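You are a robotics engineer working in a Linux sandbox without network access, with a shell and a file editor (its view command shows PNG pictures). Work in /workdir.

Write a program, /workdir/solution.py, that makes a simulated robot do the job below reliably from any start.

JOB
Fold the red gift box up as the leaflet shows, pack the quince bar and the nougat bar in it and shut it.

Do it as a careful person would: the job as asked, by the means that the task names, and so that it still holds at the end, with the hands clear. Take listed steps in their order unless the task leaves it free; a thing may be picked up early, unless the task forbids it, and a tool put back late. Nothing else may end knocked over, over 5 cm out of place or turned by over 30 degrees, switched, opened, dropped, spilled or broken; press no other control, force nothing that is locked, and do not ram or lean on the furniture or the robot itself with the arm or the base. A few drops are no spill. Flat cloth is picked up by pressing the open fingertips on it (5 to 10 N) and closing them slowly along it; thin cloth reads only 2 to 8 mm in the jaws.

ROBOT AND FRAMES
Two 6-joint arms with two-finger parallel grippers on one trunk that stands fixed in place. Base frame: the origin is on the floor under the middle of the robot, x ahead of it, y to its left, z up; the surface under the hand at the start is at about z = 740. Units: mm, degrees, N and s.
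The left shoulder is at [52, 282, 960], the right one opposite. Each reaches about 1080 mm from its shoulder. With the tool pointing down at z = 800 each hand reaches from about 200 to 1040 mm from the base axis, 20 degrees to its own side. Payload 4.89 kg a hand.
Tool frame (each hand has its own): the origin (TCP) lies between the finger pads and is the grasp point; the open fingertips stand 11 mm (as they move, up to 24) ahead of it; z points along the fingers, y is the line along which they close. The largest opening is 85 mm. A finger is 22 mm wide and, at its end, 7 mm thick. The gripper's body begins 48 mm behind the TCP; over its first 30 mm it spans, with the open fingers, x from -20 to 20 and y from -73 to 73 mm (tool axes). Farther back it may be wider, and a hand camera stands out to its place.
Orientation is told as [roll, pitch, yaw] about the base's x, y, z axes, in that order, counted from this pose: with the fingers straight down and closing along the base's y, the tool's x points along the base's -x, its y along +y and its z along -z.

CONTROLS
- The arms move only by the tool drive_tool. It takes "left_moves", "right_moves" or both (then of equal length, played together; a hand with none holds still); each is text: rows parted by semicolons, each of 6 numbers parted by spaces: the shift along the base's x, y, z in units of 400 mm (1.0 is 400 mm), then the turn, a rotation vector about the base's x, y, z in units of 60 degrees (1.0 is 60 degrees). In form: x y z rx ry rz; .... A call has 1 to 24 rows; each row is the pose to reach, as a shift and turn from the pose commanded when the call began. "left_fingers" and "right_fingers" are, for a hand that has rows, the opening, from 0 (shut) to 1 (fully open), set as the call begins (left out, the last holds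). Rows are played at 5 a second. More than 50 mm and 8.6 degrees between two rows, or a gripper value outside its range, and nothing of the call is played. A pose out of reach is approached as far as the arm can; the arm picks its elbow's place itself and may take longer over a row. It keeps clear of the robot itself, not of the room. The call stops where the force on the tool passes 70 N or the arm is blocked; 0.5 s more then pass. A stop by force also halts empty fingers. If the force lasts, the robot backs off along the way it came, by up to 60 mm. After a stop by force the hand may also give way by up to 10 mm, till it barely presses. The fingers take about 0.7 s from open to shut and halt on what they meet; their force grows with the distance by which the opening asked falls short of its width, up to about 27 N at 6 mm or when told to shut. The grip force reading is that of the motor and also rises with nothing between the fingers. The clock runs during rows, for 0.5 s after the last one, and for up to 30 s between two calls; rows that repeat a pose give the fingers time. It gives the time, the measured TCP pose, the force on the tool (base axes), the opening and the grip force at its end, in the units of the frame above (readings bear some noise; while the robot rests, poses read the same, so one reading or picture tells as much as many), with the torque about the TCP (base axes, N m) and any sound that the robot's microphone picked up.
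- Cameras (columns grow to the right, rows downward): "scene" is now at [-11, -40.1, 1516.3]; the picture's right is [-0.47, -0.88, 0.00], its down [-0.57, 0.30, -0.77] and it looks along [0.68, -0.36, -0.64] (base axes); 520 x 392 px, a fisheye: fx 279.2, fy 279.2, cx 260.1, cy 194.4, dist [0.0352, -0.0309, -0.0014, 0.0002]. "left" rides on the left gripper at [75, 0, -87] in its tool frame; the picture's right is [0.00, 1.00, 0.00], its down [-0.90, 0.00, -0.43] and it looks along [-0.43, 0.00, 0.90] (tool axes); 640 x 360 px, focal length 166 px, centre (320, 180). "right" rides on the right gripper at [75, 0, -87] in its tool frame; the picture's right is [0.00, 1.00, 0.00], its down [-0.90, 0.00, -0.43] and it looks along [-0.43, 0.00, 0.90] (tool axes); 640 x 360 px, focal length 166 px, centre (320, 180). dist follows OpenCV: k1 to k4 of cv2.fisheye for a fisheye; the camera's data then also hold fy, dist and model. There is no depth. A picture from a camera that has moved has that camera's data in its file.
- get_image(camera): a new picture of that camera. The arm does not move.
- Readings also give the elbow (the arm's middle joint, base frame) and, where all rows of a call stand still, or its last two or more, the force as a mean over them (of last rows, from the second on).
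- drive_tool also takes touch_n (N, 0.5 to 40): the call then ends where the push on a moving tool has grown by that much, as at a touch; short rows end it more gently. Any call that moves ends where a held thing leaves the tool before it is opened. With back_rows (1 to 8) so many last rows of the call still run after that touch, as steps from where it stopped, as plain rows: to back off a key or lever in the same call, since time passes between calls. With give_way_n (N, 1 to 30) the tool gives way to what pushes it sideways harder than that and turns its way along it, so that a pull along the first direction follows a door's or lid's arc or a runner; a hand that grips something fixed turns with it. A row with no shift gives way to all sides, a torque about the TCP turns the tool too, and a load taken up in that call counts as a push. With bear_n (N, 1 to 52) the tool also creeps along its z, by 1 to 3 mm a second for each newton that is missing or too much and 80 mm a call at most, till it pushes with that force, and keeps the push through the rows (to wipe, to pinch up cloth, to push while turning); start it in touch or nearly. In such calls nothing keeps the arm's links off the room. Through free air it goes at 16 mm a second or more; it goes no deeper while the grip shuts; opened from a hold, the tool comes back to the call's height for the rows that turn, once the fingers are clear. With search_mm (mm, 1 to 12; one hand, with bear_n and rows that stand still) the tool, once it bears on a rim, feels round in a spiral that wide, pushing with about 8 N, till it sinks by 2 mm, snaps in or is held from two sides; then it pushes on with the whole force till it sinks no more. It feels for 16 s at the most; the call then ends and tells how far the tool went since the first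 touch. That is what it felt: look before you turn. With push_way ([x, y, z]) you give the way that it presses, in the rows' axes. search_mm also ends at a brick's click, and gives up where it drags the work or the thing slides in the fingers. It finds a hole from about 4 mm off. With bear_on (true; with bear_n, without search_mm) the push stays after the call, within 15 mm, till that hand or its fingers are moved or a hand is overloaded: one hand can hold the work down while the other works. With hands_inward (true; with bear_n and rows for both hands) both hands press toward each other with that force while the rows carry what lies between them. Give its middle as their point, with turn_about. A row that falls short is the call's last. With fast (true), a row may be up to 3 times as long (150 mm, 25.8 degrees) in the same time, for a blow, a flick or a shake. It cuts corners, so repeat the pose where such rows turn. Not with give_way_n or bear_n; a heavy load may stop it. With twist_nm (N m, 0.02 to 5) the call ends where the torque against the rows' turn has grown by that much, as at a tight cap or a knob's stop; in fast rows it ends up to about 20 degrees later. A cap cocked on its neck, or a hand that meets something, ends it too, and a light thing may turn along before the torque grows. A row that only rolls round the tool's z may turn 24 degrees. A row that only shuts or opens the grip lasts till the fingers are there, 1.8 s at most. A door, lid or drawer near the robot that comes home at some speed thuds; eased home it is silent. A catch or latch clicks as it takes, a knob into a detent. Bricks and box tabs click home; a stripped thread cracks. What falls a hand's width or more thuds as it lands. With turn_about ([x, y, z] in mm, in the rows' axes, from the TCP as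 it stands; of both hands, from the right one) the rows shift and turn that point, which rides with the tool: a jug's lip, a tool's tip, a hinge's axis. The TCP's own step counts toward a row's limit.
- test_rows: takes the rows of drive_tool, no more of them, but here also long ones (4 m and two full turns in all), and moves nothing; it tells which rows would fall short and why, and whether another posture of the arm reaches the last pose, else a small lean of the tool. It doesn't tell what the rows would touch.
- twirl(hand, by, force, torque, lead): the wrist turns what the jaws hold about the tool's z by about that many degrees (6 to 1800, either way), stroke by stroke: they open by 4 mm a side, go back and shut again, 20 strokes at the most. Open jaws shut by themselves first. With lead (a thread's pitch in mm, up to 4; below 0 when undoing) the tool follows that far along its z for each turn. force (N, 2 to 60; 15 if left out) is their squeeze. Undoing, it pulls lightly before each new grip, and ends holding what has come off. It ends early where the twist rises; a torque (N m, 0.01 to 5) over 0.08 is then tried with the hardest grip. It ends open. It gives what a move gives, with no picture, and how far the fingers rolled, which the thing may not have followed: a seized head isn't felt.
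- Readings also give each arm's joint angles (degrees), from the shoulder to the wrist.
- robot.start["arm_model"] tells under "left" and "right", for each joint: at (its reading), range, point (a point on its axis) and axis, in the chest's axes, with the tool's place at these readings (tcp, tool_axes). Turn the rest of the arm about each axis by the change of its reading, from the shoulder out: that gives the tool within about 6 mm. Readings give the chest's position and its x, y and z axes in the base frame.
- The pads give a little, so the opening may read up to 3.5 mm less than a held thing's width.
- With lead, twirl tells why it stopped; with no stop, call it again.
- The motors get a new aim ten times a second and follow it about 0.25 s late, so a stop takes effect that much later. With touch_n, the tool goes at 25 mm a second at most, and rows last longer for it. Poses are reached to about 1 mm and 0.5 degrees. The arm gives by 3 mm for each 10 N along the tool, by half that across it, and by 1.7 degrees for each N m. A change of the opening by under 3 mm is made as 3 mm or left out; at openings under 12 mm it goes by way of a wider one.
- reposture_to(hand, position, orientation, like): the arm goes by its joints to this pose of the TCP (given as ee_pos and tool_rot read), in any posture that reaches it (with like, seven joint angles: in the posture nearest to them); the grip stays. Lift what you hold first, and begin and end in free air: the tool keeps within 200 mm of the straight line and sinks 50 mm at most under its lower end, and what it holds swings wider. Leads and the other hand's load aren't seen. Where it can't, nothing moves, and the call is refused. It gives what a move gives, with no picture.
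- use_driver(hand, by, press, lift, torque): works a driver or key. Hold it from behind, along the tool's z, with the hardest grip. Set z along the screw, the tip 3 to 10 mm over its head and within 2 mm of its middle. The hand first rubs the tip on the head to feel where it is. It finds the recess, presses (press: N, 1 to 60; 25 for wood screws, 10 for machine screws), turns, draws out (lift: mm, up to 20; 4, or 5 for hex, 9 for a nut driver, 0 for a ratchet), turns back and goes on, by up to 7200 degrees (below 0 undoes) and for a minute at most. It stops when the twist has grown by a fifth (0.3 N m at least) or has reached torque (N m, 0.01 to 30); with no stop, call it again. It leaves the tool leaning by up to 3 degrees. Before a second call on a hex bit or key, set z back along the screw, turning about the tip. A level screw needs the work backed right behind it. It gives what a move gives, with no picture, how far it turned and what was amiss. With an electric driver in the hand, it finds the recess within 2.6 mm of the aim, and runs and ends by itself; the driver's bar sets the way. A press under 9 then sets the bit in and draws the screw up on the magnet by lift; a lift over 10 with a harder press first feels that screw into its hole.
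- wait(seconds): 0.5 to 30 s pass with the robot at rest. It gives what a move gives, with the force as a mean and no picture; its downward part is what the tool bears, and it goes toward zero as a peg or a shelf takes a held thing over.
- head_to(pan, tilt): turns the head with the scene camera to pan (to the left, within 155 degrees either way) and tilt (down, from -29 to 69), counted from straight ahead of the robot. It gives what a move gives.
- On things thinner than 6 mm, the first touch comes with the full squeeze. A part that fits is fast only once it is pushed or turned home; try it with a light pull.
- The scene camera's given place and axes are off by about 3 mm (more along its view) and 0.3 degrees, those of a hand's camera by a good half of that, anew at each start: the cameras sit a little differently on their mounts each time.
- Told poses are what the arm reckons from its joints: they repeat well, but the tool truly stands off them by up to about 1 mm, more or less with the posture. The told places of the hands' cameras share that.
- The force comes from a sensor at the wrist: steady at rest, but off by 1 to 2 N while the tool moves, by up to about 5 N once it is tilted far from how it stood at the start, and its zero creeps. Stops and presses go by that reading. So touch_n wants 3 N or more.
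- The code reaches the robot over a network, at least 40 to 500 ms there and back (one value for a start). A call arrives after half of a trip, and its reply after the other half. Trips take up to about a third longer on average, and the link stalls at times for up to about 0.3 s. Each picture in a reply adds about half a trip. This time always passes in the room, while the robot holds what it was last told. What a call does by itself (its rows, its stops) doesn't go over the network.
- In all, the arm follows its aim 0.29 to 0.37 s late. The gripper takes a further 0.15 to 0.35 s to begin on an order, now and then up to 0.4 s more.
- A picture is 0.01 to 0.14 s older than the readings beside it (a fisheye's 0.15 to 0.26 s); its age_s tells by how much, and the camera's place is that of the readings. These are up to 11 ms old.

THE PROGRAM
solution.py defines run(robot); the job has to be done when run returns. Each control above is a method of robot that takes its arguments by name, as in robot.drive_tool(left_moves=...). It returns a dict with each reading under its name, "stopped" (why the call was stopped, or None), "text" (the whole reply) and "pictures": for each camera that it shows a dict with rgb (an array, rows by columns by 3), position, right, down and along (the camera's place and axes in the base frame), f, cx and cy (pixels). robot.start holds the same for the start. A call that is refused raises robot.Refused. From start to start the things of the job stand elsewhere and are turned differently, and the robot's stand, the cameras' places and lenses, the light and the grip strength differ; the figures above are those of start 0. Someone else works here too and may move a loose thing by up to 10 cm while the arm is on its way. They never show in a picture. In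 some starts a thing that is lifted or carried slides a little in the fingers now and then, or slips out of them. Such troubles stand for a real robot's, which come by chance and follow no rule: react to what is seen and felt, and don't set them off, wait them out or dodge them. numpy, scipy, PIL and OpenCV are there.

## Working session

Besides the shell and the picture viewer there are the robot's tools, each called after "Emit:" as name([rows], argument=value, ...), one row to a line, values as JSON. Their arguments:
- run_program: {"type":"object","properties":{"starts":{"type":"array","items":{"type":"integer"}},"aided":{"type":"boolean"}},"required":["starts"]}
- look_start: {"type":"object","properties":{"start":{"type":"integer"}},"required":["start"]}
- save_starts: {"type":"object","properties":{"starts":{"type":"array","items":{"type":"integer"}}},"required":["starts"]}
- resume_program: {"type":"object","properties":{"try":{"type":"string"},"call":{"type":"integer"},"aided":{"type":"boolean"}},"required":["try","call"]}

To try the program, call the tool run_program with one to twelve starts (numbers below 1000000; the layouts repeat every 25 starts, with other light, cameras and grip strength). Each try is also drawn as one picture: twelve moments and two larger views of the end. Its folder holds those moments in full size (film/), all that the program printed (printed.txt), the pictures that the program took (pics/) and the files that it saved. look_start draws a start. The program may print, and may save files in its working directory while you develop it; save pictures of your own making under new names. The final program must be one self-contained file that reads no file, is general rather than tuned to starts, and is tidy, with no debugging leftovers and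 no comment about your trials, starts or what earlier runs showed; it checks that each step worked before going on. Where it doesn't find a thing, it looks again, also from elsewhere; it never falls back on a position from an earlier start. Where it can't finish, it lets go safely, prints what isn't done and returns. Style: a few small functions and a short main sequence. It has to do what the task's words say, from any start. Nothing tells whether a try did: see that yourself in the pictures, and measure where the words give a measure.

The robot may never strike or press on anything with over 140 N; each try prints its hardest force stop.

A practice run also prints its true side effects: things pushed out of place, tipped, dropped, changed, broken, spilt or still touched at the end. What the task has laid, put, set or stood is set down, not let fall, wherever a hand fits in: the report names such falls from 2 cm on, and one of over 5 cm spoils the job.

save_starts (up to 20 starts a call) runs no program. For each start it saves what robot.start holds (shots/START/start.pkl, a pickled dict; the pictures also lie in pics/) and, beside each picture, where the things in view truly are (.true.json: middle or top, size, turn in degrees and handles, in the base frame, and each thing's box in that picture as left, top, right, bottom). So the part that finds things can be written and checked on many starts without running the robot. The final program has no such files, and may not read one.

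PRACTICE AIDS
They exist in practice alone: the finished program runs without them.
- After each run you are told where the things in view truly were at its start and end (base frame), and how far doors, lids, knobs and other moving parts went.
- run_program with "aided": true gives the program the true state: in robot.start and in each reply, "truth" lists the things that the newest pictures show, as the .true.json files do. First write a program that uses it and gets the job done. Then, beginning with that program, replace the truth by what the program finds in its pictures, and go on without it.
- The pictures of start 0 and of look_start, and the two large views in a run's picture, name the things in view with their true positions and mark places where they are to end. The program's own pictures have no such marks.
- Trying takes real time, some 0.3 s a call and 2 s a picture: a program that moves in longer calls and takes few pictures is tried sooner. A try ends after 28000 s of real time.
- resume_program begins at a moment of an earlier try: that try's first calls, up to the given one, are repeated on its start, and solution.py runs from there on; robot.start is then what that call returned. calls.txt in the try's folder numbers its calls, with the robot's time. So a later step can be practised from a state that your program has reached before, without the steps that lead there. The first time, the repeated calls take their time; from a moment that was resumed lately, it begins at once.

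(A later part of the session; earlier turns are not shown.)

```bash
cd /workdir && cat src/c_*.py src/d_*.py src/f_*.py
```

```text
# ---------------------------------------------------------------- seeing

def sample(picture, image, points):
    """The image's values where these points show in the picture; NaN where they do not."""
    axes = np.array([picture['right'], picture['down'], picture['along']])
    x, y, z = np.moveaxis((points - picture['position']) @ axes.T, -1, 0)
    if picture.get('model') == 'fisheye':
        radius = np.hypot(x, y) + 1e-9
        angle = np.minimum(np.arctan2(radius, z), 1.4)
        scale = angle * np.polyval([*picture['dist'][::-1], 1], angle ** 2) / radius
    else:
        scale = 1 / np.maximum(z, 1e-3)
    row = picture['cy'] + picture.get('fy', picture['f']) * y * scale - .5
    column = picture['cx'] + picture['f'] * x * scale - .5
    return ndimage.map_coordinates(image, [row, column], order=1, cval=np.nan)


def white_balance(picture):
    """Factors for red, green and blue that bring the palest things in view to an ordinary warm white."""
    pixels = picture['rgb'].reshape(-1, 3) + 1.
    white = np.median(pixels[pixels[:, 2] >= np.percentile(pixels[:, 2], 80)], 0)
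    return np.clip(white / white[1], (.94, 1, .8), (1.1, 1, .93)) * white[1] / white


def tinted(pictures, tint, greyness=.4):
    """Each picture with how much of a tint its pixels have; the black grippers are left unknown."""
    views = []
    for picture in pictures:
        rgb = cv2.GaussianBlur(picture['rgb'].astype(np.float32), (0, 0), .8)
        light = rgb.max(axis=2)
        image = tint(*np.moveaxis(rgb, 2, 0) / (light + 10))
        image[(light < .22 * np.percentile(light, 85)) & (np.ptp(rgb, axis=2) < greyness * (light + 10))] = np.nan
        views.append((picture, image))
    return views


def red(r, g, b):
    return np.clip((r - g - np.maximum(g - b, 0)) / .4, 0, 1)


def yellow(r, g, b):
    return np.clip((np.minimum(r, g * 1.2) - b - .15) / .45, 0, 1)


def green(r, g, b):
    return np.clip((g - r) / .35, 0, 1)


def greenish(r, g, b):
    return g / (r + .02)


def pale(r, g, b):
    return np.clip((b - .3) / .4, 0, 1)


def contrast(views, outline, frames, depth):
    """For each frame, by how much the tint falls across the outline, as a mean over its points."""
    points, normals = outline
    reach = normals * depth * np.resize([1, .35, .7], len(points))[:, None]
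    inside, outside = apply(frames, points - reach), apply(frames, points + reach)
    return sum(np.nan_to_num(sample(*view, inside) - sample(*view, outside)).mean(-1) for view in views)


def fit(views, outline, guess, span, swing, step, leads=1):
    """The place (x, y, yaw) round the guess where the outline fits best, and its contrast there."""
    per_mm = 45 / np.linalg.norm(outline[0][:, :2], axis=1).max()
    places = guess + grid(both_ways(span, step), both_ways(span, step), both_ways(swing, step * per_mm))
    some = tuple(part[::4 if step > 6 else 1] for part in outline)
    scores = np.concatenate([contrast(views, some, frame(chunk), max(4, 1.3 * step))
                             for chunk in np.array_split(places, len(places) // 2000 + 1)])
    if step < .6:
        return places[scores.argmax()], scores.max()
    fits = []
    for _ in range(leads):
        lead = places[scores.argmax()]
        fits.append(fit(views, outline, lead, 1.3 * step, 1.3 * step * per_mm, step / 3))
        scores[np.linalg.norm((places - lead) / (1, 1, per_mm), axis=1) < 3 * step] = -1
    return max(fits, key=lambda found: found[1])


def lid_likeness(pictures, place, angle):
    """How alike the print on the lid looks in two pictures if the lid stands at this angle, from -1 to 1."""
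    lid = frame(place) @ folding('lid', {'back': 90, 'lid': angle})
    spots = apply(lid, grid(both_ways(70, 2), 170 + both_ways(44, 2), [0])).reshape(71, 45, 3)
    prints = [np.nan_to_num(sample(picture, picture['rgb'][..., 1], spots)) for picture in pictures]
    left, right = (ndimage.gaussian_filter(image, 1) - ndimage.gaussian_filter(image, 4) + 1e-6 for image in prints)
    return max(unit(left.ravel()) @ unit(np.roll(right, shift, 1).ravel()) for shift in range(-3, 4))


# A bar's slot is its place in the box: against the back wall, which leaves room in front for the tuck.
Bar = namedtuple('Bar', 'name length width height tint slot')
BARS = Bar('quince bar', 95, 40, 18, yellow, (-27, 7.5)), Bar('nougat bar', 90, 36, 17, green, (30, 10))
BOARD = 8


def bar_outline(bar, floor):
    """The bar's upper and lower edges, and those of its white label."""
    corners = rectangle(-.5, .5, -.5, .5) * (bar.length, bar.width)
    label = border(corners * (.6, .8), floor + bar.height, 3)
    parts = border(corners, floor + bar.height, 6), border(corners, floor, 6), (label[0], -label[1])
    return tuple(map(np.vstack, zip(*parts)))


EDGE = np.outer(both_ways(330, 10), X), np.tile(-Y, (67, 1))


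def find_edge(picture, box):
    """The table's edge between the robot and the box, as a place with y pointing onto the table."""
    yaws, distances = grid(np.arange(-160, -20, 1.), np.arange(-30, 400, 5.)).T
    places = np.stack([box[0] + distances * sin(yaws), box[1] - distances * cos(yaws), yaws], -1)
    return refind_edge(picture, box, places[contrast(tinted([picture], pale), EDGE, frame(places), 10).argmax()])


def refind_edge(picture, box, edge):
    """The same close to a known edge."""
    along = frame(edge)[:3, 0]
    return fit(tinted([picture], pale), EDGE, edge + along * ((box - edge) @ along), 12, 1.5, 3)

# ---------------------------------------------------------------- the room

class Room:
    """The table top and what else stands on it, from one picture, as maps of distances."""
    CELL, CORNER, SHAPE = 10, vec(100, -800), (130, 160)
    LOW, TALL = 28, 280

    def __init__(self, picture, box, edge, bars):
        cells = self.CORNER + self.CELL * grid(*map(np.arange, self.SHAPE)).reshape(*self.SHAPE, 2)
        points = np.dstack([cells, np.full(self.SHAPE, TABLE)])
        hue, card = (sample(*tinted([picture], tint)[0], points) for tint in (greenish, red))
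        beyond = apply(np.linalg.inv(frame(edge)), points)[..., 1] > 0
        round_blank = self.hull((apply(frame(box), box_outline({})[0])[:, :2] - self.CORNER) / self.CELL)
        blank = ndimage.binary_dilation(ndimage.binary_dilation(round_blank) & (card > .4))
        near = ndimage.binary_dilation(round_blank, iterations=8) & ~round_blank & beyond
        bare = (np.abs(hue / np.nanmedian(hue[near]) - 1.04) < .1) & beyond
        patches = ndimage.label(ndimage.binary_opening(bare, iterations=2))[0]
        top = self.hull(np.argwhere(np.isin(patches, patches[near & (patches > 0)]) | blank & beyond))
        things = ndimage.binary_erosion(top, iterations=2) & ~bare & ~blank
        things = ndimage.binary_opening(things, np.ones((3, 3)))
        board = np.linalg.norm(cells - np.mean(bars, 0)[:2], axis=-1) < 150
        under_bars = np.any([np.linalg.norm(cells - bar[:2], axis=-1) < 45 for bar in bars], 0)
        masks = {'low': self.hull(np.argwhere(things & board | under_bars)), 'tall': things & ~board,
                 'rim': beyond & ~top}
        self.maps = {name: self.distances(mask) for name, mask in masks.items()}
        self.edge = edge

    def hull(self, cells):
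        check(len(cells), 'the table is not to be made out')
        corners = cv2.convexHull(np.round(cells[:, ::-1]).astype(np.int32))
        return cv2.fillConvexPoly(np.zeros(self.SHAPE, np.uint8), corners, 1) > 0

    def distances(self, mask):
        mask[0, 0] = True
        return self.CELL * np.where(mask, .5 - ndimage.distance_transform_edt(mask),
                                    ndimage.distance_transform_edt(~mask) - .5)

    def distance(self, name, points):
        cells = np.moveaxis((points[..., :2] - self.CORNER) / self.CELL, -1, 0)
        return ndimage.map_coordinates(self.maps[name], cells, order=1, mode='nearest')

    def inland(self, points):
        """How far points lie inside the table's edges."""
        edge = frame(self.edge)
        return np.minimum((points - edge[:3, 3]) @ edge[:3, 1], self.distance('rim', points))

    def gap(self, points):
        """How far points are from the other things on the table."""
        height = points[..., 2] - TABLE
        return np.minimum(np.maximum(self.distance('low', points), height - self.LOW),
                          np.maximum(self.distance('tall', points), height - self.TALL))

    def leeway(self, tools, box=None):
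        """The least room in mm that the hands have at these poses: in reach, joints and clearance.

        Where a box's frame is given, the arms also have to clear its upright lid.
        """
        rooms, balls = [], []
        for side, poses in tools.items():
            joints, spare, middles = posture(side, poses)
            travel = np.ptp(JOINT_RANGES, axis=1) / 2 - np.abs(wrap(joints - JOINT_RANGES.mean(1)))
            over_table = np.maximum(middles[..., 2] - TABLE, -self.inland(middles))
            rooms += [spare, 3 * travel.min(-1), (self.gap(middles) - BALL_RADII).min(-1),
                      (over_table - BALL_RADII)[..., 4:].min(-1)]
            if box is not None:
                off_lid = np.maximum(np.abs(apply(np.linalg.inv(box), middles) - 56 * Y) - (110, 10, 224), 0)
                rooms.append((np.linalg.norm(off_lid, axis=-1) - BALL_RADII)[..., 6:].min(-1))
            balls.append(middles.astype(np.float32))
        if len(balls) == 2:
            apart = np.linalg.norm(balls[0][..., :, None, :] - balls[1][..., None, :, :], axis=-1)
            radii = BALL_RADII + BALL_MARGINS
            rooms.append((apart - radii - radii[:, None]).min((-1, -2)))
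        return np.min(rooms, 0)

    def leeway_for(self, moves, places):
        """For each place of the box, the least room that the hands have in these moves."""
        stops = [{s: watch(s) for s in HANDS}]
        for move in moves:
            for i in range(max(map(len, move.paths.values()), default=0)):
                stop = {**stops[-1], **{s: path[min(i, len(path) - 1)] for s, path in move.paths.items()}}
                if any(np.abs(stop[s] - stops[-1][s]).max() > 80 for s in HANDS):
                    halfway = {s: (stop[s] + stops[-1][s]) / 2 for s in HANDS}
                    stops.append({s: pose(pointing(m[:3, 2], stop[s][:3, 0]), m[:3, 3]) for s, m in halfway.items()})
                stops.append(stop)
        tools = {s: np.array([stop[s] for stop in stops]) for s in HANDS}
        return np.array([self.leeway({s: box @ tools[s] for s in HANDS}, box).min() for box in frame(places)])

# ---------------------------------------------------------------- where to work

INSET = 60
FOLDED_WALLS = {'front': 90, 'back': 90}
CAGE_POSES = {s: np.array([seat_pose(cage[s], 0, 1) for cage in CAGES]) for s in HANDS}


def apart(a, b):
    """How far two places are apart, in mm; a degree counts as three."""
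    gap = np.subtract(a, b)
    return np.hypot(np.linalg.norm(gap[..., :2], axis=-1), 3 * wrap(gap[..., 2]))


def way(start, end):
    return np.linspace(start, (*end[:2], start[2] + wrap(end[2] - start[2])), 9)


def box_leeway(room, places, folds):
    """For each place, the room that the box has: to other things, and against tipping off the table."""
    frames = frame(places)
    gaps = room.gap(apply(frames, box_outline(folds)[0][::2])).min(-1)
    return np.minimum(gaps, room.inland(apply(frames, vec(0, 0 if folds else 55, 0)[None])[:, 0]) - 45)


def can_slide(room, start, end, folds):
    leeway = box_leeway(room, way(start, end), folds)
    return leeway.min() >= min(8, leeway[0] - 3, leeway[-1] - 3)


def cage_leeway(room, places):
    """For each pair of finger seats and each place of the blank, the room that the hands have.

    Leaning fingers reach further but hold the blank less well, so they are made to count for little.
    """
    tools = {s: frame(places) @ CAGE_POSES[s][:, None] for s in HANDS}
    uncrossed = (tools[LEFT] - tools[RIGHT])[..., 1, 3] + 40
    leeway = np.min([room.leeway(tools), uncrossed, *(room.inland(tools[s][..., :3, 3]) - 10 for s in HANDS)], 0)
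    return np.where(tools[LEFT][..., 2, 2] > -.99, np.minimum(leeway, 3), leeway)


def scatter_stops(room, start, goal):
    """Places for the blank round the straight way to the goal."""
    random, line = np.random.default_rng(), way(start, goal)
    stops = line[0] + random.random((1000, 1)) * (line[-1] - line[0]) + random.normal(0, (60, 60, 10), (1000, 3))
    return stops[box_leeway(room, stops, {}) > 8][:400]


def plan_stroke(room, start, goal, stops):
    """The first stop, and the finger seats for it, on the cheapest chain of straight slides to the goal."""
    stops = np.vstack([start, goal, stops])
    at_stops = np.hstack([cage_leeway(room, some) for some in np.array_split(stops, len(stops) // 10 + 1)])
    leeway = reduce(np.maximum, (np.minimum.outer(row, row) for row in at_stops))
    lengths, seats = apart(stops[:, None], stops), {}
    for _ in range(1500):
        costs = np.where(leeway > 2, 1 + lengths / 300 + 8 / np.clip(leeway, 2, 25), 0)
        following = dijkstra(costs, indices=1, return_predecessors=True)[1]
        if following[0] < 0:
            break
        i = 0
        while (i, following[i]) in seats:
            i = following[i]
        if i == 1:
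            return stops[following[0]], seats[0, following[0]]
        j = following[i]
        along = cage_leeway(room, way(stops[i], stops[j])).min(1) if can_slide(room, stops[i], stops[j], {}) else 0 * X
        leeway[i, j] = leeway[j, i] = along.max()
        seats[i, j] = CAGES[np.minimum(along, 20).argmax()]
    raise Trouble('the hands cannot slide the blank to the edge of the table')


def plan_station(room, box):
    """The place at the table's edge, with the front wall over it, that leaves the most room for both walls."""
    spots = apply(frame(room.edge), grid(both_ways(500, 10), [INSET], [0]))
    places = spots * (1, 1, 0) + room.edge[2] * Z
    moves = [*raise_back(room.edge[2], pose(np.eye(3), -INSET * Y)), *crease_back(room.edge[2], 50, 152),
             *crease_front(0, 140), *take_wall(LEFT, on_wall(LEFT))]
    leeway = np.min([room.leeway_for(moves, places), box_leeway(room, places, {}) - 5,
                     [cage_leeway(room, place[None]).max() - 2 for place in places]], 0)
    return places[np.argmax(np.minimum(leeway, 24) - .02 * apart(places, box))]


def plan_bench(room, box, holding, moves):
    """The nearest place on the table with room for these moves, to which the holding hand can draw the box."""
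    places = box + grid(both_ways(250, 25), both_ways(250, 25), both_ways(70, 10))
    places = places[(box_leeway(room, places, FOLDED_WALLS) > 15) & (room.inland(frame(places)[:, :3, 3]) > 95)]
    merit = np.minimum(room.leeway_for(moves, places), 25) - .03 * apart(places, box)
    for place in places[np.argsort(-merit)]:
        on_the_way = room.leeway_for(holding, way(box, place))
        if can_slide(room, box, place, FOLDED_WALLS) and on_the_way.min() > min(0, on_the_way[0] - 3):
            return place
    return box
```

```bash
cd /workdir && cat src/e_*.py
```

```text
# ---------------------------------------------------------------- motions, in the box frame

def tip(width):
    """How far the fingertips stand ahead of the grasp point at this opening."""
    return np.interp(width, [0, 25, 40, 55, 70, 85], [24, 24, 22.6, 20.1, 16.4, 11])


def pointing(ahead, camera):
    """Axes of a hand whose fingers point ahead, with its camera to the given side."""
    ahead = unit(ahead)
    across = unit(camera - ahead * (camera @ ahead))
    return np.array([across, np.cross(ahead, across), ahead]).T


def lean(x, y, camera):
    """Axes of a hand that points down and leans by x and y per unit of height."""
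    return pointing(-vec(x, y, 1), camera)


def tool(point, axes, pad=(0, 0, 24)):
    """The pose that puts a point of the hand, by default its shut fingertips, at the point."""
    return pose(axes, vec(*point) - axes @ vec(*pad))


def touching(point, normal, axes, width=0):
    """The pose in which the foremost corner of the fingertips touches a face near the point."""
    return tool(point + normal * (np.abs(normal @ axes) @ (11, 7 + width / 2, 0)), axes, (0, 0, tip(width)))


def watch(side):
    """Where a hand waits, with the whole box in its camera's view."""
    return pose(lean(side * .43, -.38, vec(side * .75, -.66, 0)), (side * 114, -100, 202))


def home(side, *via):
    return Move({side: [*via, watch(side)]})


def aside(side):
    return shifted(watch(side), (side * 110, 40, 10))


# Inner corners of the blank's outline: where a finger stands in each, and the way out of it.
SEATS = {'wing': (120.5, 122, 15, 4.5), 'back': (152.5, 64.5, 11, 11),
         'front': (152.5, -64.5, 11, -11), 'lid': (94.5, 228.5, 11, 11)}
SEAT_PAIRS = [('wing', 'wing'), ('wing', 'front'), ('front', 'wing'), ('back', 'front'), ('front', 'back'),
              ('lid', 'front'), ('front', 'lid')]
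SEAT_LEANS = (0, 0), (.45, 0), (-.45, 0), (0, .45), (0, -.45)
CAGES = [{RIGHT: (right, way, way * a, slope), LEFT: (left, -way, -way * b, slope)}
         for slope, (right, left), way, a, b in product(SEAT_LEANS, SEAT_PAIRS, (1, -1), (1, -1), (1, -1))]


def seat_pose(seat, height, out=0):
    """A shut finger that stands in, or a little out of, an inner corner of the blank's outline."""
    name, end, camera, slope = seat
    x, y, out_x, out_y = SEATS[name]
    return touching(vec(end * (x + out * out_x), y + out * out_y, height), Z, lean(*slope, camera * X))


def behind_back(angle, yaw=0, gap=0, base=np.eye(4), side=RIGHT):
    """The fingertips behind the back wall, which stands at this angle to the table.

    Where the box's yaw turns a low wall away from the robot, the hand comes more from the side to reach it.
    """
    away = np.interp(yaw, [-135, -90], [0, 1]) * np.interp(angle, [52, 72], [1, 0])
    slope = np.interp(angle, [45, 50, 60, 70, 90], [2.1, 1.8, 1.4, 1.15, 1]) * (1 - .2 * away)
    axes, normal = lean(side * (1.15 + away), slope, Z) @ turn(Z, -side * 15), vec(0, -sin(angle), cos(angle))
    foot = base[:3] @ (side * np.interp(angle, [55, 80], [79, 72]), 56, 1, 1)
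    return tool(foot + 49 * vec(0, cos(angle), sin(angle)) - (1 + gap) * normal, axes,
                (11 * np.sign(axes[:, 0] @ normal), 7 * np.sign(axes[:, 1] @ normal), 24))


def way_behind(angle, yaw=0, base=np.eye(4), side=RIGHT):
    """From the waiting place round the wing to behind the back wall."""
    near = behind_back(angle, yaw, 9, base, side)
    beside = shifted(near, (side * 110, 5, 15))
    return [tool((side * 200, 20, 160), lean(side, .4, vec(side * .3, -1, 1))), beside, near]


def raise_back(yaw, edge):
    """The open left hand rocks the blank on the table's edge, so that the right gets behind the back wall."""
    def rocked(angle):
        return edge @ hinge(0 * X, X, angle) @ np.linalg.inv(edge)

    def clamp(angle, height):
        return rocked(angle) @ tool((30, -58, height), lean(0, 0, -X), (0, 0, tip(85)))

    entry, shares = way_behind(39, yaw, rocked(37)), np.linspace(0, 1, 10)
    yield Move({RIGHT: entry[:1]}, {RIGHT: 0, LEFT: 85})
    yield Move({LEFT: [clamp(0, 60), clamp(0, 8)]})
    yield Move({LEFT: [clamp(0, -1.5)]}, step=4)
    yield Move({LEFT: [clamp(45 * t, -1.5 - 3 * t) for t in shares[1:]]}, pause=.2)
    yield Move({RIGHT: entry[1:]})
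    yield Move({LEFT: [clamp(45 * (1 - t), -4.5 - 2 * t) for t in shares],
                RIGHT: [behind_back(45 + 25 * t, yaw, 0, rocked(41 * (1 - t))) for t in shares]})
    yield Move({RIGHT: [behind_back(angle, yaw) for angle in (80, 90, 100, 113)]}, pause=10)
    yield Move({RIGHT: [behind_back(angle, yaw) for angle in (95, 80, 68, 56)] + way_behind(56, yaw)[::-1]})
    yield Move({LEFT: [clamp(0, 10)]}, step=10)
    yield home(LEFT, clamp(0, 70))
    yield home(RIGHT)


def crease_back(yaw, now, end):
    """The left fingertips hold the base down, from so low that the lid passes over them."""
    def on_base(height):
        return tool((35, -15, height), lean(0, -2.3, -Y), (11, 0, 24))

    entry = way_behind(now, yaw)
    yield Move({RIGHT: entry[:1]}, {LEFT: 0, RIGHT: 0})
    yield Move({LEFT: [on_base(70), on_base(9)]})
    yield Move({LEFT: [on_base(-4.5)]}, step=5)
    yield Move({RIGHT: entry[1:]})
    yield Move({RIGHT: [behind_back(angle, yaw) for angle in np.linspace(now, end, 10)]}, pause=15)
    yield Move({RIGHT: [behind_back(angle, yaw) for angle in np.linspace(end, 88, 6)] + way_behind(85, yaw)[::-1]})
    yield home(LEFT, on_base(70))
    yield home(RIGHT)


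def under_front(angle, radius=50):
    point = 62, -56 - radius * cos(angle) - sin(angle), 1 + radius * sin(angle) - cos(angle)
    return tool(point, lean(-.4, -1.19, -Y), (-11, 0, 24))


def crease_front(now, end):
    """The right fingertips hold a side wall down; the left lift the front wall from below the table's edge."""
    def on_strip(height):
        return tool((138, 20, height), lean(.5, 0, X), (11, 0, 24))

    yield Move({RIGHT: [on_strip(70), on_strip(9)]}, {RIGHT: 0})
    yield Move({RIGHT: [on_strip(-7)]}, step=5)
    yield Move({LEFT: [under_front(50, 130), under_front(20, 85), under_front(now - 9, 82)]}, {LEFT: 0})
    yield Move({LEFT: [under_front(now - 12)]}, step=15)
    yield Move({LEFT: [under_front(angle) for angle in np.linspace(now, end, 11)]}, pause=15)
    yield home(LEFT, *[under_front(angle) for angle in np.linspace(end, 60, 6)], under_front(50, 110))
    yield home(RIGHT, on_strip(70))


def on_wall(side, x=46):
    """The fingers astride the front wall, by which a hand holds the box."""
    return tool((side * x, -56, 33), lean(side * .5, 0, side * X))


def way_to_wall(grip):
    return [shifted(drawn_back(grip, 52), -25 * Y), drawn_back(grip, 48)]


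def take_wall(side, grip):
    yield Move({side: [*way_to_wall(grip), grip], -side: [aside(-side)]}, {side: 45})
    yield Move({}, {side: 0}, pause=.6)


def leave_wall(side, grip):
    yield Move({}, {side: 45}, pause=.4)
    yield home(side, *way_to_wall(grip)[::-1])


# For the ears of the back and the front wall: the ear's angle, and the finger's radius and lean in x and y there.
EAR_PATHS = {1: np.array([(-45, 48, 1.1, 0), (0, 44, 1.1, -.1), (45, 40, .9, -.35), (90, 36, .5, -.42),
                          (145, 36, .2, -.45)]),
             -1: np.array([(-45, 45, .3, -.3), (20, 40, .3, -.1), (90, 36, .2, 0), (145, 38, .1, 0)])}


def fold_ear(side, wall, end):
    """A shut finger sweeps an ear of the back wall (1) or of the front wall (-1) round into the box."""
    def at(angle, height=14, out=0):
        radius, x, y = (np.interp(angle, EAR_PATHS[wall][:, 0], column) for column in EAR_PATHS[wall][:, 1:].T)
        point = side * (88.3 + (radius + out) * cos(angle)), wall * (56 - (radius + out) * sin(angle)), height
        return tool(point, lean(side * x, y, -Y))

    approach = [at(15, 110, 55), at(-45, 70, 35)] if wall > 0 else [at(-45, 90)]
    yield Move({side: approach + [at(-45)]}, {side: 0})
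    yield Move({side: [at(angle) for angle in np.linspace(-45, end, 12)]}, pause=1)
    yield Move({side: [at(angle) for angle in np.linspace(end, 50, 6)] + [at(45, 85, 15)]})


def view_ears(side):
    return Move({side: [tool((side * 200, 70, 110), lean(side, -.1, -Y))]}, pause=.2)


def right_back(side):
    """Brings the back wall upright again; when it leans back, its ears keep the side walls from closing."""
    yield Move({side: way_behind(72, side=side)}, {side: 0})
    yield Move({side: [behind_back(angle, side=side) for angle in (80, 90, 97)]}, step=15, pause=2)
    yield home(side, *way_behind(82, side=side)[::-1])


def at_side(side, x, z, slope, width=0):
    """The inner fingertip at x and z beside or over a side wall."""
    axes = lean(side * slope, 0, -Y)
    return tool((side * x, -12, z), axes, (0, -width / 2 * np.sign(axes[0, 1] * side), tip(width)))


def raise_side(side):
    """The holding hand tips the box so that a finger gets under the side wall and raises it."""
    def rolled(angle):
        return hinge(-side * 92 * X, Y, -side * angle) @ on_wall(-side)

    at = partial(at_side, side)
    arc = [at(90.5 + r * cos(a), r * sin(a), slope)
           for r, a, slope in ((100, 32, .8), (97, 50, .75), (95, 65, .65), (95, 78, .5))]
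    yield Move({side: [at(232, 100, .5)]}, {side: 0})
    yield Move({side: [at(232, 70, .55), at(228, 30, .6)], -side: [rolled(7), rolled(14)]})
    yield Move({side: [at(188, 24, .75), *arc], -side: [rolled(14), rolled(4), rolled(0)]}, step=25)
    yield Move({side: [at(110, 95, .36, 50)]}, {side: 50}, pause=.4)
    yield Move({side: [at(85, 100, .36, 50), at(62, 92, .36, 50), at(50, 68, .36, 50)]}, step=20)


def catch_side(side):
    """Gets astride a side wall that has sprung half open, and stands it up."""
    at = partial(at_side, side)
    yield Move({side: [at(130, 150, 1, 85), at(75, 94, 1, 85)]}, {side: 85})
    yield Move({side: [at(34, 104, 1, 85)]}, step=15)
    yield Move({side: [at(58, 80, 1, 50)]}, {side: 50}, pause=.4)
    yield Move({side: [at(50, 68, .5, 50)]}, step=15)


def tuck_side(side):
    """Turns the inner wall down over the ears."""
    yield Move({side: [at_side(side, 50, 45, .3, 50), at_side(side, 53, 28, .1, 50)]}, step=20)
    yield Move({side: [at_side(side, 70, 22, 0, 28)]}, {side: 28}, pause=.4)


def squeeze_side(side):
    """Squeezes the inner wall against the outer one and draws it down, its tabs into their slots."""
    yield Move({side: [at_side(side, 88.5, 22, 0)]}, {side: 28}, pause=.2)
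    yield Move({}, {side: 0}, pause=1)
    yield Move({side: [at_side(side, 88.5, 11, 0)]}, step=4, pause=.4)


def ease_side(side):
    """Eases the foot of the inner wall outwards with one finger, so that tabs that stand on the base sink in."""
    yield Move({}, {side: 28}, pause=.4)
    yield Move({side: [at_side(side, 80, 11, 0, 28)]})
    yield Move({side: [at_side(side, 91, 8, 0, 28)]}, step=1, pause=4)
    yield Move({side: [at_side(side, 80, 8, 0, 28)]}, step=.5)


def above_side(side):
    yield Move({}, {side: 28}, pause=.4)
    yield Move({side: [at_side(side, 88.5, 90, 0)]})


def press_side(side, depth):
    """Presses on the top of a side wall to drive its tabs home."""
    yield Move({}, {side: 0}, pause=.4)
    yield Move({side: [at_side(side, 88, 68, 0)]})
    yield Move({side: [at_side(side, 88, 62 - depth, 0)]}, step=4, pause=.6)
    yield Move({side: [at_side(side, 88, 90, 0)]}, step=15)


GRIP_HEIGHT, CARRY_HEIGHT = 6, 82


def over_bar(bar, height):
    """The fingers round a bar that lies along x, their tips at this height."""
    return tool((0, 0, height), lean(-.2, 0, -X), (0, 0, tip(bar.width)))


def over_slot(bar, height, y=0):
    """The same across the box, in line with the bar's slot."""
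    return pose(turn(Z, 90), (bar.slot[0], y, 0)) @ over_bar(bar, height)


def gate(height):
    """A pose beside the box, by which the right hand gets round the open lid."""
    return tool((220, -60, height), lean(0, -.2, -Y))


def take_bar(bar, floor):
    yield Move({RIGHT: [over_bar(bar, 40)]}, {RIGHT: bar.width + 18})
    yield Move({RIGHT: [over_bar(bar, floor + GRIP_HEIGHT)]}, step=8, pause=.2)
    yield Move({}, {RIGHT: bar.width - 8}, pause=.6)
    yield Move({RIGHT: [over_bar(bar, CARRY_HEIGHT)]}, step=15)


def set_bar_down(bar, floor):
    yield Move({RIGHT: [over_bar(bar, CARRY_HEIGHT), over_bar(bar, 30)]}, step=20)
    yield Move({RIGHT: [over_bar(bar, floor + GRIP_HEIGHT)]}, step=6, pause=.2)


def bring_bar(bar):
    yield Move({RIGHT: [gate(CARRY_HEIGHT), over_slot(bar, CARRY_HEIGHT, -15), over_slot(bar, CARRY_HEIGHT)]}, step=35)


def put_bar(bar):
    """Lowers the bar into the middle of the box, and sets it down against the back wall."""
    floor, snug = CARD + GRIP_HEIGHT, bar.slot[1] + 1
    yield Move({RIGHT: [over_slot(bar, CARRY_HEIGHT), over_slot(bar, 24)]}, step=5, touch=10)
    yield Move({RIGHT: [over_slot(bar, floor + 4), over_slot(bar, floor + 4, snug), over_slot(bar, floor, snug)]},
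               step=5, pause=.2)
    yield Move({}, {RIGHT: bar.width + 6}, pause=.4)
    yield Move({RIGHT: [over_slot(bar, 60), over_slot(bar, 110, -18)]}, step=30)


def fold_tuck(side, end=116):
    def at(angle, x=63):
        axes = turn(X, angle) @ pointing(-side * X, Z)
        return tool(vec(side * x, 56, 170.5) + turn(X, angle) @ (38 * Z), axes)

    yield Move({side: [at(0, 135), at(0)]}, {side: 50})
    yield Move({}, {side: 0}, pause=.6)
    yield Move({side: [at(angle) for angle in np.linspace(0, end, 7)]}, pause=.2)
    yield Move({side: [at(90), at(62)]})
    yield Move({}, {side: 25}, pause=.4)
    yield Move({side: [at(62, 160)]})


def fold_wing(side):
    """One finger turns the wing in, and then both squeeze it flat against the lid."""
    def at(x, y, width=55):
        return tool((side * x, y + width / 2, 112), lean(side * 1.43, 0, side * X), (0, 0, tip(width)))

    yield Move({side: [at(175, 30), at(165, 84), at(120, 84)]}, {side: 55})
    yield Move({side: [at(120, 62), at(112, 40), at(98, 28), at(78, 24), at(54, 28)]}, step=20)
    yield Move({side: [at(54, 54.5, 0)]}, {side: 0}, pause=.8)
    yield Move({}, {side: 55}, pause=.4)
    yield home(side, at(80, 26), at(140, 26))


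def over_lid(y, z, tilt):
    """The open left hand, leaning back, with its rear fingertip at y and z and its front one on the lid."""
    axes = turn(X, -tilt) @ lean(0, 0, -X)
    return tool((0, y, z), axes, (0, 42.5 * np.sign(axes[1, 1]), tip(85)))


def shut_lid():
    """The left hand pushes the lid down and backs the box; the right stops it in front, then steers the tuck in.

    The tuck is bent no further than it has to be, since its spring against the front wall keeps the lid shut.
    """
    def on_tuck(lid, angle, radius=36):
        point = vec(0, 56, 61) + turn(X, lid) @ (109.5 * Z) + turn(X, lid + angle) @ (0, 1, radius)
        return touching(point, turn(X, lid + angle) @ Y, lean(0, -1.19, -Y), 50)

    def in_front(y, z):
        return touching(vec(0, y, z), -Y, lean(0, -1.19, -Y), 50)

    behind = over_lid(172, 130, 15)
    yield Move({LEFT: [shifted(behind, (-170, -120, 30)), shifted(behind, -130 * X), behind]}, {LEFT: 85, RIGHT: 50})
    yield Move({RIGHT: [in_front(-110, 75), in_front(-72, 40)]})
    yield Move({RIGHT: [in_front(-60, 40)]}, step=5)
    yield Move({LEFT: [over_lid(115, 92, 30), over_lid(72, 51, 45)]}, step=15)
    yield Move({LEFT: [over_lid(56, 50, 42)]}, step=5, pause=1)
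    yield Move({RIGHT: [in_front(-112, 60), in_front(-112, 142), in_front(-75, 142)]}, step=20)
    yield Move({RIGHT: [on_tuck(53, angle) for angle in (60, 75, 90, 105, 118)]}, step=10)
    yield Move({LEFT: [over_lid(56, 50, tilt) for tilt in (36, 30, 26)],
                RIGHT: [on_tuck(59.5, 118, 30), on_tuck(66, 114, 23), on_tuck(70, 106, 17)]}, step=4)
    yield Move({RIGHT: [in_front(-110, 110)]}, step=20)
    yield Move({LEFT: [over_lid(57, 50, tilt) for tilt in (21, 16, 10, 4)]}, step=4, pause=8)
    yield Move({LEFT: [over_lid(62, 56, 10), over_lid(66, 100, 10)]}, step=8)
    yield Move({s: [watch(s)] for s in HANDS})
```

```bash
cd /workdir && cat src/g_*.py; cat build.sh
```

```text
# ---------------------------------------------------------------- the job

SEEN, SEEN_IN_BOX, SEEN_NEAR, SEEN_EDGE = .06, .09, .15, .2
ANYWHERE = vec(680, 0, 0)
SLACK = vec(2.5, 2.5, 2)


class Job:
    """The hands, and what is known of the work: where the box is and how its creases stand."""

    def __init__(self, robot):
        self.arms = Arms(robot)
        self.folds, self.bars = {}, {}
        self.place = self.room = self.holder = self.pictures = self.views = None

    def play(self, moves):
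        self.arms.play(moves, frame(self.place))

    def overview(self):
        """Pictures of the table with the hands out of the way, the head turned further each time."""
        self.arms.go({s: [pose(lean(0, 0, -X), (400, -s * 520, TABLE + 290))] for s in HANDS})
        for pan in 0, -30, 30:
            self.arms.robot.head_to(pan=pan, tilt=48)
            yield from self.arms.pictures('scene')

    def watch(self):
        free = [s for s in HANDS if s != self.holder]
        self.play([Move({s: [watch(s)] for s in free}, {s: 85 for s in free}, pause=.2)])

    def look(self):
        self.pictures = self.arms.pictures('left', 'right')
        self.views = tinted(self.pictures, red)

    def locate(self, *unsure):
        """Finds the box anew, and tells by how much it stood off its known place."""
        self.look()
        before, outline = self.place, box_outline(self.folds)
        rough, score = fit(self.views, outline, before, 120, 30, 10, 3)
        if score > SEEN:
            firm = box_outline(self.folds, moving_with([*unsure, 'lid'] if self.folds else []))
            self.place = fit(self.views, firm, rough, 5, 2, 2)[0]
        else:
            rough, score = fit(tinted(self.arms.pictures('scene'), red), outline, before, 250, 60, 14, 3)
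            check(score > SEEN / 2, 'the box is not to be seen')
            self.place = rough
        return apart(self.place, before)

    def find(self, *unsure):
        """Looks from the waiting places until the box stays where it is known to be."""
        for _ in range(4):
            self.watch()
            if self.locate(*unsure) < 25:
                return
        raise Trouble('the box keeps moving')

    def judge(self, options):
        """Takes over those of these crease angles that fit the last look best."""
        def merit(folds):
            return contrast(self.views, box_outline({**self.folds, **folds}), frame(self.place), 4)

        self.folds.update(max(options, key=merit))

    def measure(self, name, most=130):
        """Looks at the box, and tells the angle at which a crease stands."""
        if self.holder:
            self.watch()
            self.look()
        else:
            self.find(name)
        self.judge({name: angle} for angle in range(-10, most + 1, 2))
        return self.folds[name]

    def check_folded(self, side, flap):
        """Checks that a hand's camera sees no card where the flap would be if it were not folded."""
        edge = BORDERS[flap][0]
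        spots = apply(frame(self.place) @ folding(flap, {**self.folds, flap: 0}), .4 * edge + .6 * edge.mean(0))
        view, = tinted(self.arms.pictures(HANDS[side]), red)
        check(np.mean(sample(*view, spots) > .4) < .8, 'a flap still stands out')

    def grip(self, side):
        """Where a hand holds the box: further along the wall once its own wing stands in the way."""
        return on_wall(side, -14) if ('wing', side) in self.folds else on_wall(side)

    def take(self, side):
        if self.holder != side:
            self.release()
            self.find()
            self.holder = side
            self.play(take_wall(side, self.grip(side)))

    def hold(self, side, moves):
        """Takes the box by its front wall, draws it to where there is room for the moves, and takes it afresh."""
        self.take(side)
        grip = self.grip(side)
        holding = list(take_wall(side, grip))
        moves = [*holding, home(-side), *moves, *leave_wall(side, grip), *take_wall(-side, self.grip(-side))]
        bench = plan_bench(self.room, self.place, holding, moves)
        if apart(bench, self.place) > 0:
            frames = frame(way(self.place, bench)[1:])
            self.play([Move({-side: [aside(-side)]})])
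            self.arms.go({side: list(frames @ grip), -side: list(frames @ aside(-side))}, step=20)
            self.place = bench
            self.release()
            self.take(side)
            check(apart(self.place, bench) < 40, 'the box did not follow the hand')

    def release(self):
        if self.holder:
            holder, self.holder = self.holder, None
            self.play(leave_wall(holder, self.grip(holder)))

    def back_off(self):
        """Opens the hands and draws them out of whatever they are in."""
        self.holder = None
        moves = [Move({}, {s: np.clip(self.arms.width(s) + 6, 45, 85) for s in HANDS}, pause=.6)]
        for side in HANDS:
            out = drawn_back(self.arms.aim[side], 70)
            moves.append(Move({side: [out, shifted(out, max(0, TABLE + 200 - out[2, 3]) * Z)]}, step=20, pause=.4))
        for move in moves:
            with suppress(Trouble, self.arms.robot.Refused):
                self.arms.play([move])
        self.arms.take_bearings()


def search_bar(picture, bar):
    return fit(tinted([picture], bar.tint), bar_outline(bar, BOARD), ANYWHERE, 420, 90, 8, 8)


def survey(job):
    """Finds the blank, the bars, the table's edge and everything that is in the way."""
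    for picture in job.overview():
        job.place, score = fit(tinted([picture], red), box_outline({}), ANYWHERE, 350, 180, 18, 3)
        edge, edge_score = find_edge(picture, job.place)
        places, scores = zip(*(search_bar(picture, bar) for bar in BARS))
        if min(score, *scores) > SEEN and edge_score > SEEN_EDGE:
            job.bars, job.room = dict(zip(BARS, places)), Room(picture, job.place, edge, places)
            return
    raise Trouble('the blank, the bars or the edge of the table are not to be seen')


def watch_blank(job):
    """Looks at the blank, however it is turned, from the robot's side, and at the table's edge with it."""
    for _ in range(4):
        middle = (frame(job.place) @ (0, 40, 0, 1))[:2]
        job.arms.play([Move({s: [watch(s)] for s in HANDS}, {s: 85 for s in HANDS}, pause=.2)], frame((*middle, -100)))
        if job.locate() < 40:
            break
    sightings = [refind_edge(picture, job.place, job.room.edge) for picture in job.pictures]
    job.room.edge = np.mean([edge for edge, score in sightings if score > SEEN_EDGE / 2] or [job.room.edge], 0)


def slide(job, stop, cage):
    """Stands a shut finger of each hand in a corner of the blank's outline, and carries the blank along."""
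    def seats(place, height, out):
        return {s: [frame(place) @ seat_pose(cage[s], height, out)] for s in HANDS}

    job.arms.go(seats(job.place, 60, 1), {s: 0 for s in HANDS}, pause=.2)
    if job.locate() > 15:
        return
    job.arms.go(seats(job.place, 7, 1), step=25)
    job.arms.go(seats(job.place, -3.5, 1), step=4)
    job.arms.go(seats(job.place, -3.5, 0), step=6)
    stroke = way(job.place, stop)[-1] - job.place
    beyond = stop + (.7 * stroke if apart(job.place, stop) < 30 else np.clip(stroke, -SLACK, SLACK))
    frames = frame(way(job.place, beyond)[1:])
    job.arms.go({s: list(frames @ seat_pose(cage[s], -3.5)) for s in HANDS}, step=5, pause=.2, touch=35)
    job.place = stop
    job.arms.go({s: seats(beyond, -3.5, .3)[s] + seats(stop, 70, .6)[s] for s in HANDS})


def slide_to_edge(job):
    """Brings the blank to the table's edge; returns that edge in the box frame."""
    watch_blank(job)
    station = plan_station(job.room, job.place)
    stops = scatter_stops(job.room, job.place, station)
    for _ in range(9):
        edge = frame(job.room.edge)
        inward = edge[:3, 1]
        station = station * (1, 1, 0) + job.room.edge[2] * Z + inward * (INSET - (station - edge[:3, 3]) @ inward)
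        along, across, _ = (job.place - station) @ edge[:3, :3]
        if abs(along) < 12 and abs(across) < 4.5 and abs(wrap(job.place[2] - station[2])) < 2.5:
            return np.linalg.inv(frame(job.place)) @ edge
        slide(job, *plan_stroke(job.room, job.place, station, stops))
        watch_blank(job)
    raise Trouble('the blank does not follow the fingers')


def start_back_wall(job):
    if job.folds and job.measure('back') > 35:
        return
    edge = slide_to_edge(job)
    job.folds['back'] = 50
    job.play(raise_back(job.place[2], edge))
    check(job.measure('back') > 35, 'the back wall does not come up')


def crease_wall(job, name, ends, enough):
    """Bends a wall over, further each time, till it stays at an angle that is enough."""
    for end in ends:
        now = job.measure(name) if name in job.folds else 0
        if now >= enough:
            return
        job.folds[name] = 88
        job.play(crease_back(job.place[2], now, end) if name == 'back' else crease_front(now, end))
    check(job.measure(name) >= enough - 8, f'the {name} wall does not stay up')


def fold_ears(job, side):
    ears = ('back ear', side), ('front ear', side)
    moves = [*fold_ear(side, 1, 152), *fold_ear(side, -1, 145), view_ears(side)]
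    job.hold(-side, moves)
    job.folds.update(dict.fromkeys([*ears, 'front'], 90))
    job.play(moves)
    for ear in ears:
        job.check_folded(side, ear)
    job.measure('back')


def straighten_back(job, side, enough):
    for _ in range(3):
        if job.measure('back') >= enough:
            return
        job.hold(-side, right_back(side))
        job.play(right_back(side))


def fold_side(job, side):
    """Folds a side wall over the ears; it is locked once both of its tabs have clicked."""
    outer, inner = ('outer', side), ('inner', side)
    straighten_back(job, side, 85 if ('inner', -side) in job.folds else 87)
    job.hold(-side, [*raise_side(side), *tuck_side(side), *squeeze_side(side)])
    if inner in job.folds:
        job.judge({outer: a, inner: b} for a, b in product(range(0, 91, 6), range(0, 181, 15)))
    bent = job.folds.get(inner, 0)
    job.folds.update({outer: 90, inner: 180})
    job.play(above_side(side) if bent > 150 else [*(catch_side if bent > 45 else raise_side)(side), *tuck_side(side)])
    job.play(squeeze_side(side))
    gripped = job.arms.width(side) > 3
    if job.arms.clicks < 2 and gripped:
        job.play(ease_side(side))
    job.play(above_side(side))
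    for depth in 10, 15, 20:
        if job.arms.clicks < 2 and gripped:
            job.play(press_side(side, depth))
    check(job.arms.clicks >= 2, 'the tabs of a side wall did not click home')
    job.arms.clicks = 0


def see_bar(job, bar, guess, floor, span):
    views = tinted(job.arms.pictures('right'), bar.tint, .25)
    place, score = fit(views, bar_outline(bar, floor), guess, span, min(span, 90), 3 if span < 30 else 7, 8)
    return place if score > (SEEN_IN_BOX if floor == CARD else SEEN_NEAR) else None


def slot_of(job, bar):
    """The place in the box where the bar is to lie."""
    return vec(*(frame(job.place) @ (*bar.slot, 0, 1))[:2], job.place[2] + 90)


def off_slot(job, bar, place):
    """How far a place is from the bar's slot: along it, across it and in turn."""
    slot = slot_of(job, bar)
    return wrap((place - slot) @ frame(slot)[:3, :3], vec(1e6, 1e6, 180))


def is_packed(job, bar):
    return np.all(np.abs(off_slot(job, bar, job.bars[bar])) < (10, 8, 8))


def hover(job, bar):
    """Brings the right hand over the bar, and returns the height of what the bar lies on."""
    for _ in range(5):
        place = job.bars[bar]
        options = place + np.outer((0, 180), Z)
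        hovers = frame(options) @ over_bar(bar, 100)
        if np.linalg.norm((place - job.place)[:2]) < 80:
            floor, merit = CARD, cos(options[:, 2] - slot_of(job, bar)[2])
        else:
            floor = BOARD if job.room.distance('low', place[None])[0] < 0 else 0
            rolls = posture(RIGHT, hovers)[0][:, 5] - posture(RIGHT, job.arms.aim[RIGHT])[0][5]
            merit = np.minimum(job.room.leeway({RIGHT: hovers}), 20) - .05 * np.abs(rolls)
        guess = options[merit.argmax()]
        job.arms.go({RIGHT: [hovers[merit.argmax()]]}, {RIGHT: 85}, pause=.2)
        seen = see_bar(job, bar, guess, floor, 140)
        if seen is None:
            job.play([Move({RIGHT: [gate(130)]})])
            job.bars[bar] = max((search_bar(picture, bar) for picture in job.overview()), key=lambda found: found[1])[0]
            raise Trouble(f'the {bar.name} is not where it was')
        job.bars[bar] = vec(*seen[:2], guess[2] + wrap(seen[2] - guess[2], 180))
        if apart(job.bars[bar], guess) < 12:
            return floor
    raise Trouble(f'the {bar.name} keeps moving')


def carry(job, bar, floor):
    """Takes the bar to the box and sets it down; it is looked for next where it left the hand."""
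    def check_grip():
        if job.arms.width(RIGHT) < bar.width - 5.5:
            job.bars[bar] = vec(*job.arms.let_go[RIGHT][:2, 3], job.bars[bar][2])
            raise Trouble(f'the {bar.name} is not in the hand')

    job.arms.let_go = job.arms.aim
    job.arms.play(take_bar(bar, floor), frame(job.bars[bar]))
    check_grip()
    job.play(bring_bar(bar))
    check_grip()
    job.play(put_bar(bar))


def make_room(job, moves):
    """Stands the box where there is room for moves in which no hand holds it."""
    job.hold(LEFT, [*leave_wall(LEFT, job.grip(LEFT)), *moves])
    job.release()


def pack(job, bar):
    job.find()
    job.play([Move({LEFT: [aside(LEFT)]}), Move({RIGHT: [gate(130)]})])
    floor = hover(job, bar)
    if is_packed(job, bar):
        return
    try:
        carry(job, bar, floor)
    except Trouble:
        if bar.width - 5.5 < job.arms.width(RIGHT) < bar.width + 3:
            job.arms.go({RIGHT: [shifted(job.arms.aim[RIGHT], 50 * Z), frame(job.place) @ gate(130)]})
            job.arms.play(set_bar_down(bar, floor), frame(job.bars[bar]))
        raise
    seen = see_bar(job, bar, slot_of(job, bar), CARD, 24)
    job.bars[bar] = slot_of(job, bar) if seen is None else seen
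    job.locate()
    check(seen is not None and is_packed(job, bar), f'the {bar.name} does not lie in its place in the box')


def fold_tuck_flap(job):
    job.hold(RIGHT, [*fold_tuck(LEFT), *fold_wing(LEFT)])
    job.folds['tuck'] = 60
    job.play([*fold_tuck(LEFT), home(LEFT)])
    job.check_folded(LEFT, 'tuck')


def fold_lid_wing(job, side):
    job.hold(-side, fold_wing(side))
    job.folds['wing', side] = 92
    job.play(fold_wing(side))
    job.check_folded(side, ('wing', side))


def close_lid(job):
    job.find()
    job.folds.update({'lid': 90, 'tuck': 90})
    job.play(shut_lid())
    job.find()
    likeness, angle = max((lid_likeness(job.pictures, job.place, angle), angle) for angle in range(70, 98))
    check(likeness > .55 and angle > 86, 'the lid does not stay shut')


STEPS = [('find the things', survey),
         ('raise the back wall', start_back_wall),
         ('crease the back wall', crease_wall, 'back', (152, 160), 86),
         ('crease the front wall', crease_wall, 'front', (143, 152), 78),
         *((f'fold the {HANDS[side]} ears in', fold_ears, side) for side in (RIGHT, LEFT)),
         *((f'lock the {HANDS[side]} side wall', fold_side, side) for side in (LEFT, RIGHT)),
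         ('place the box for packing', make_room,
          [Move({LEFT: [aside(LEFT)]}), *put_bar(BARS[0]), *put_bar(BARS[1]), home(RIGHT)]),
         *((f'pack the {bar.name}', pack, bar) for bar in BARS),
         ('fold the tuck flap', fold_tuck_flap),
         *((f'fold the {HANDS[side]} wing', fold_lid_wing, side) for side in (LEFT, RIGHT)),
         ('place the box for shutting', make_room, [*shut_lid()]),
         ('shut the lid', close_lid)]


def carry_out(job, name, step, *arguments):
    """Does a step, afresh after any trouble; tells whether it got done."""
    for _ in range(5):
        try:
            step(job, *arguments)
            return True
        except (Trouble, job.arms.robot.Refused) as trouble:
            print(f'Trying to {name}: {trouble}.')
            job.back_off()
    return False


def run(robot):
    job = Job(robot)
    for index, step in enumerate(STEPS):
        if not carry_out(job, *step):
            print('Not done:', ', '.join(name for name, *_ in STEPS[index:]))
            return
    print('The box is folded, packed and shut.')
#!/bin/bash
# build.sh [extra dev code]; "final" gives the clean program
cd /workdir; cat src/[a-g]_*.py > prog.py
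if [ "$1" = final ]; then cp prog.py solution.py; else cat prog.py dev.py > solution.py; echo "$1" >> solution.py; fi
python3 -m pyflakes prog.py 2>/dev/null; python3 -c "import ast;ast.parse(open('/workdir/solution.py').read())"; wc -l prog.py
```

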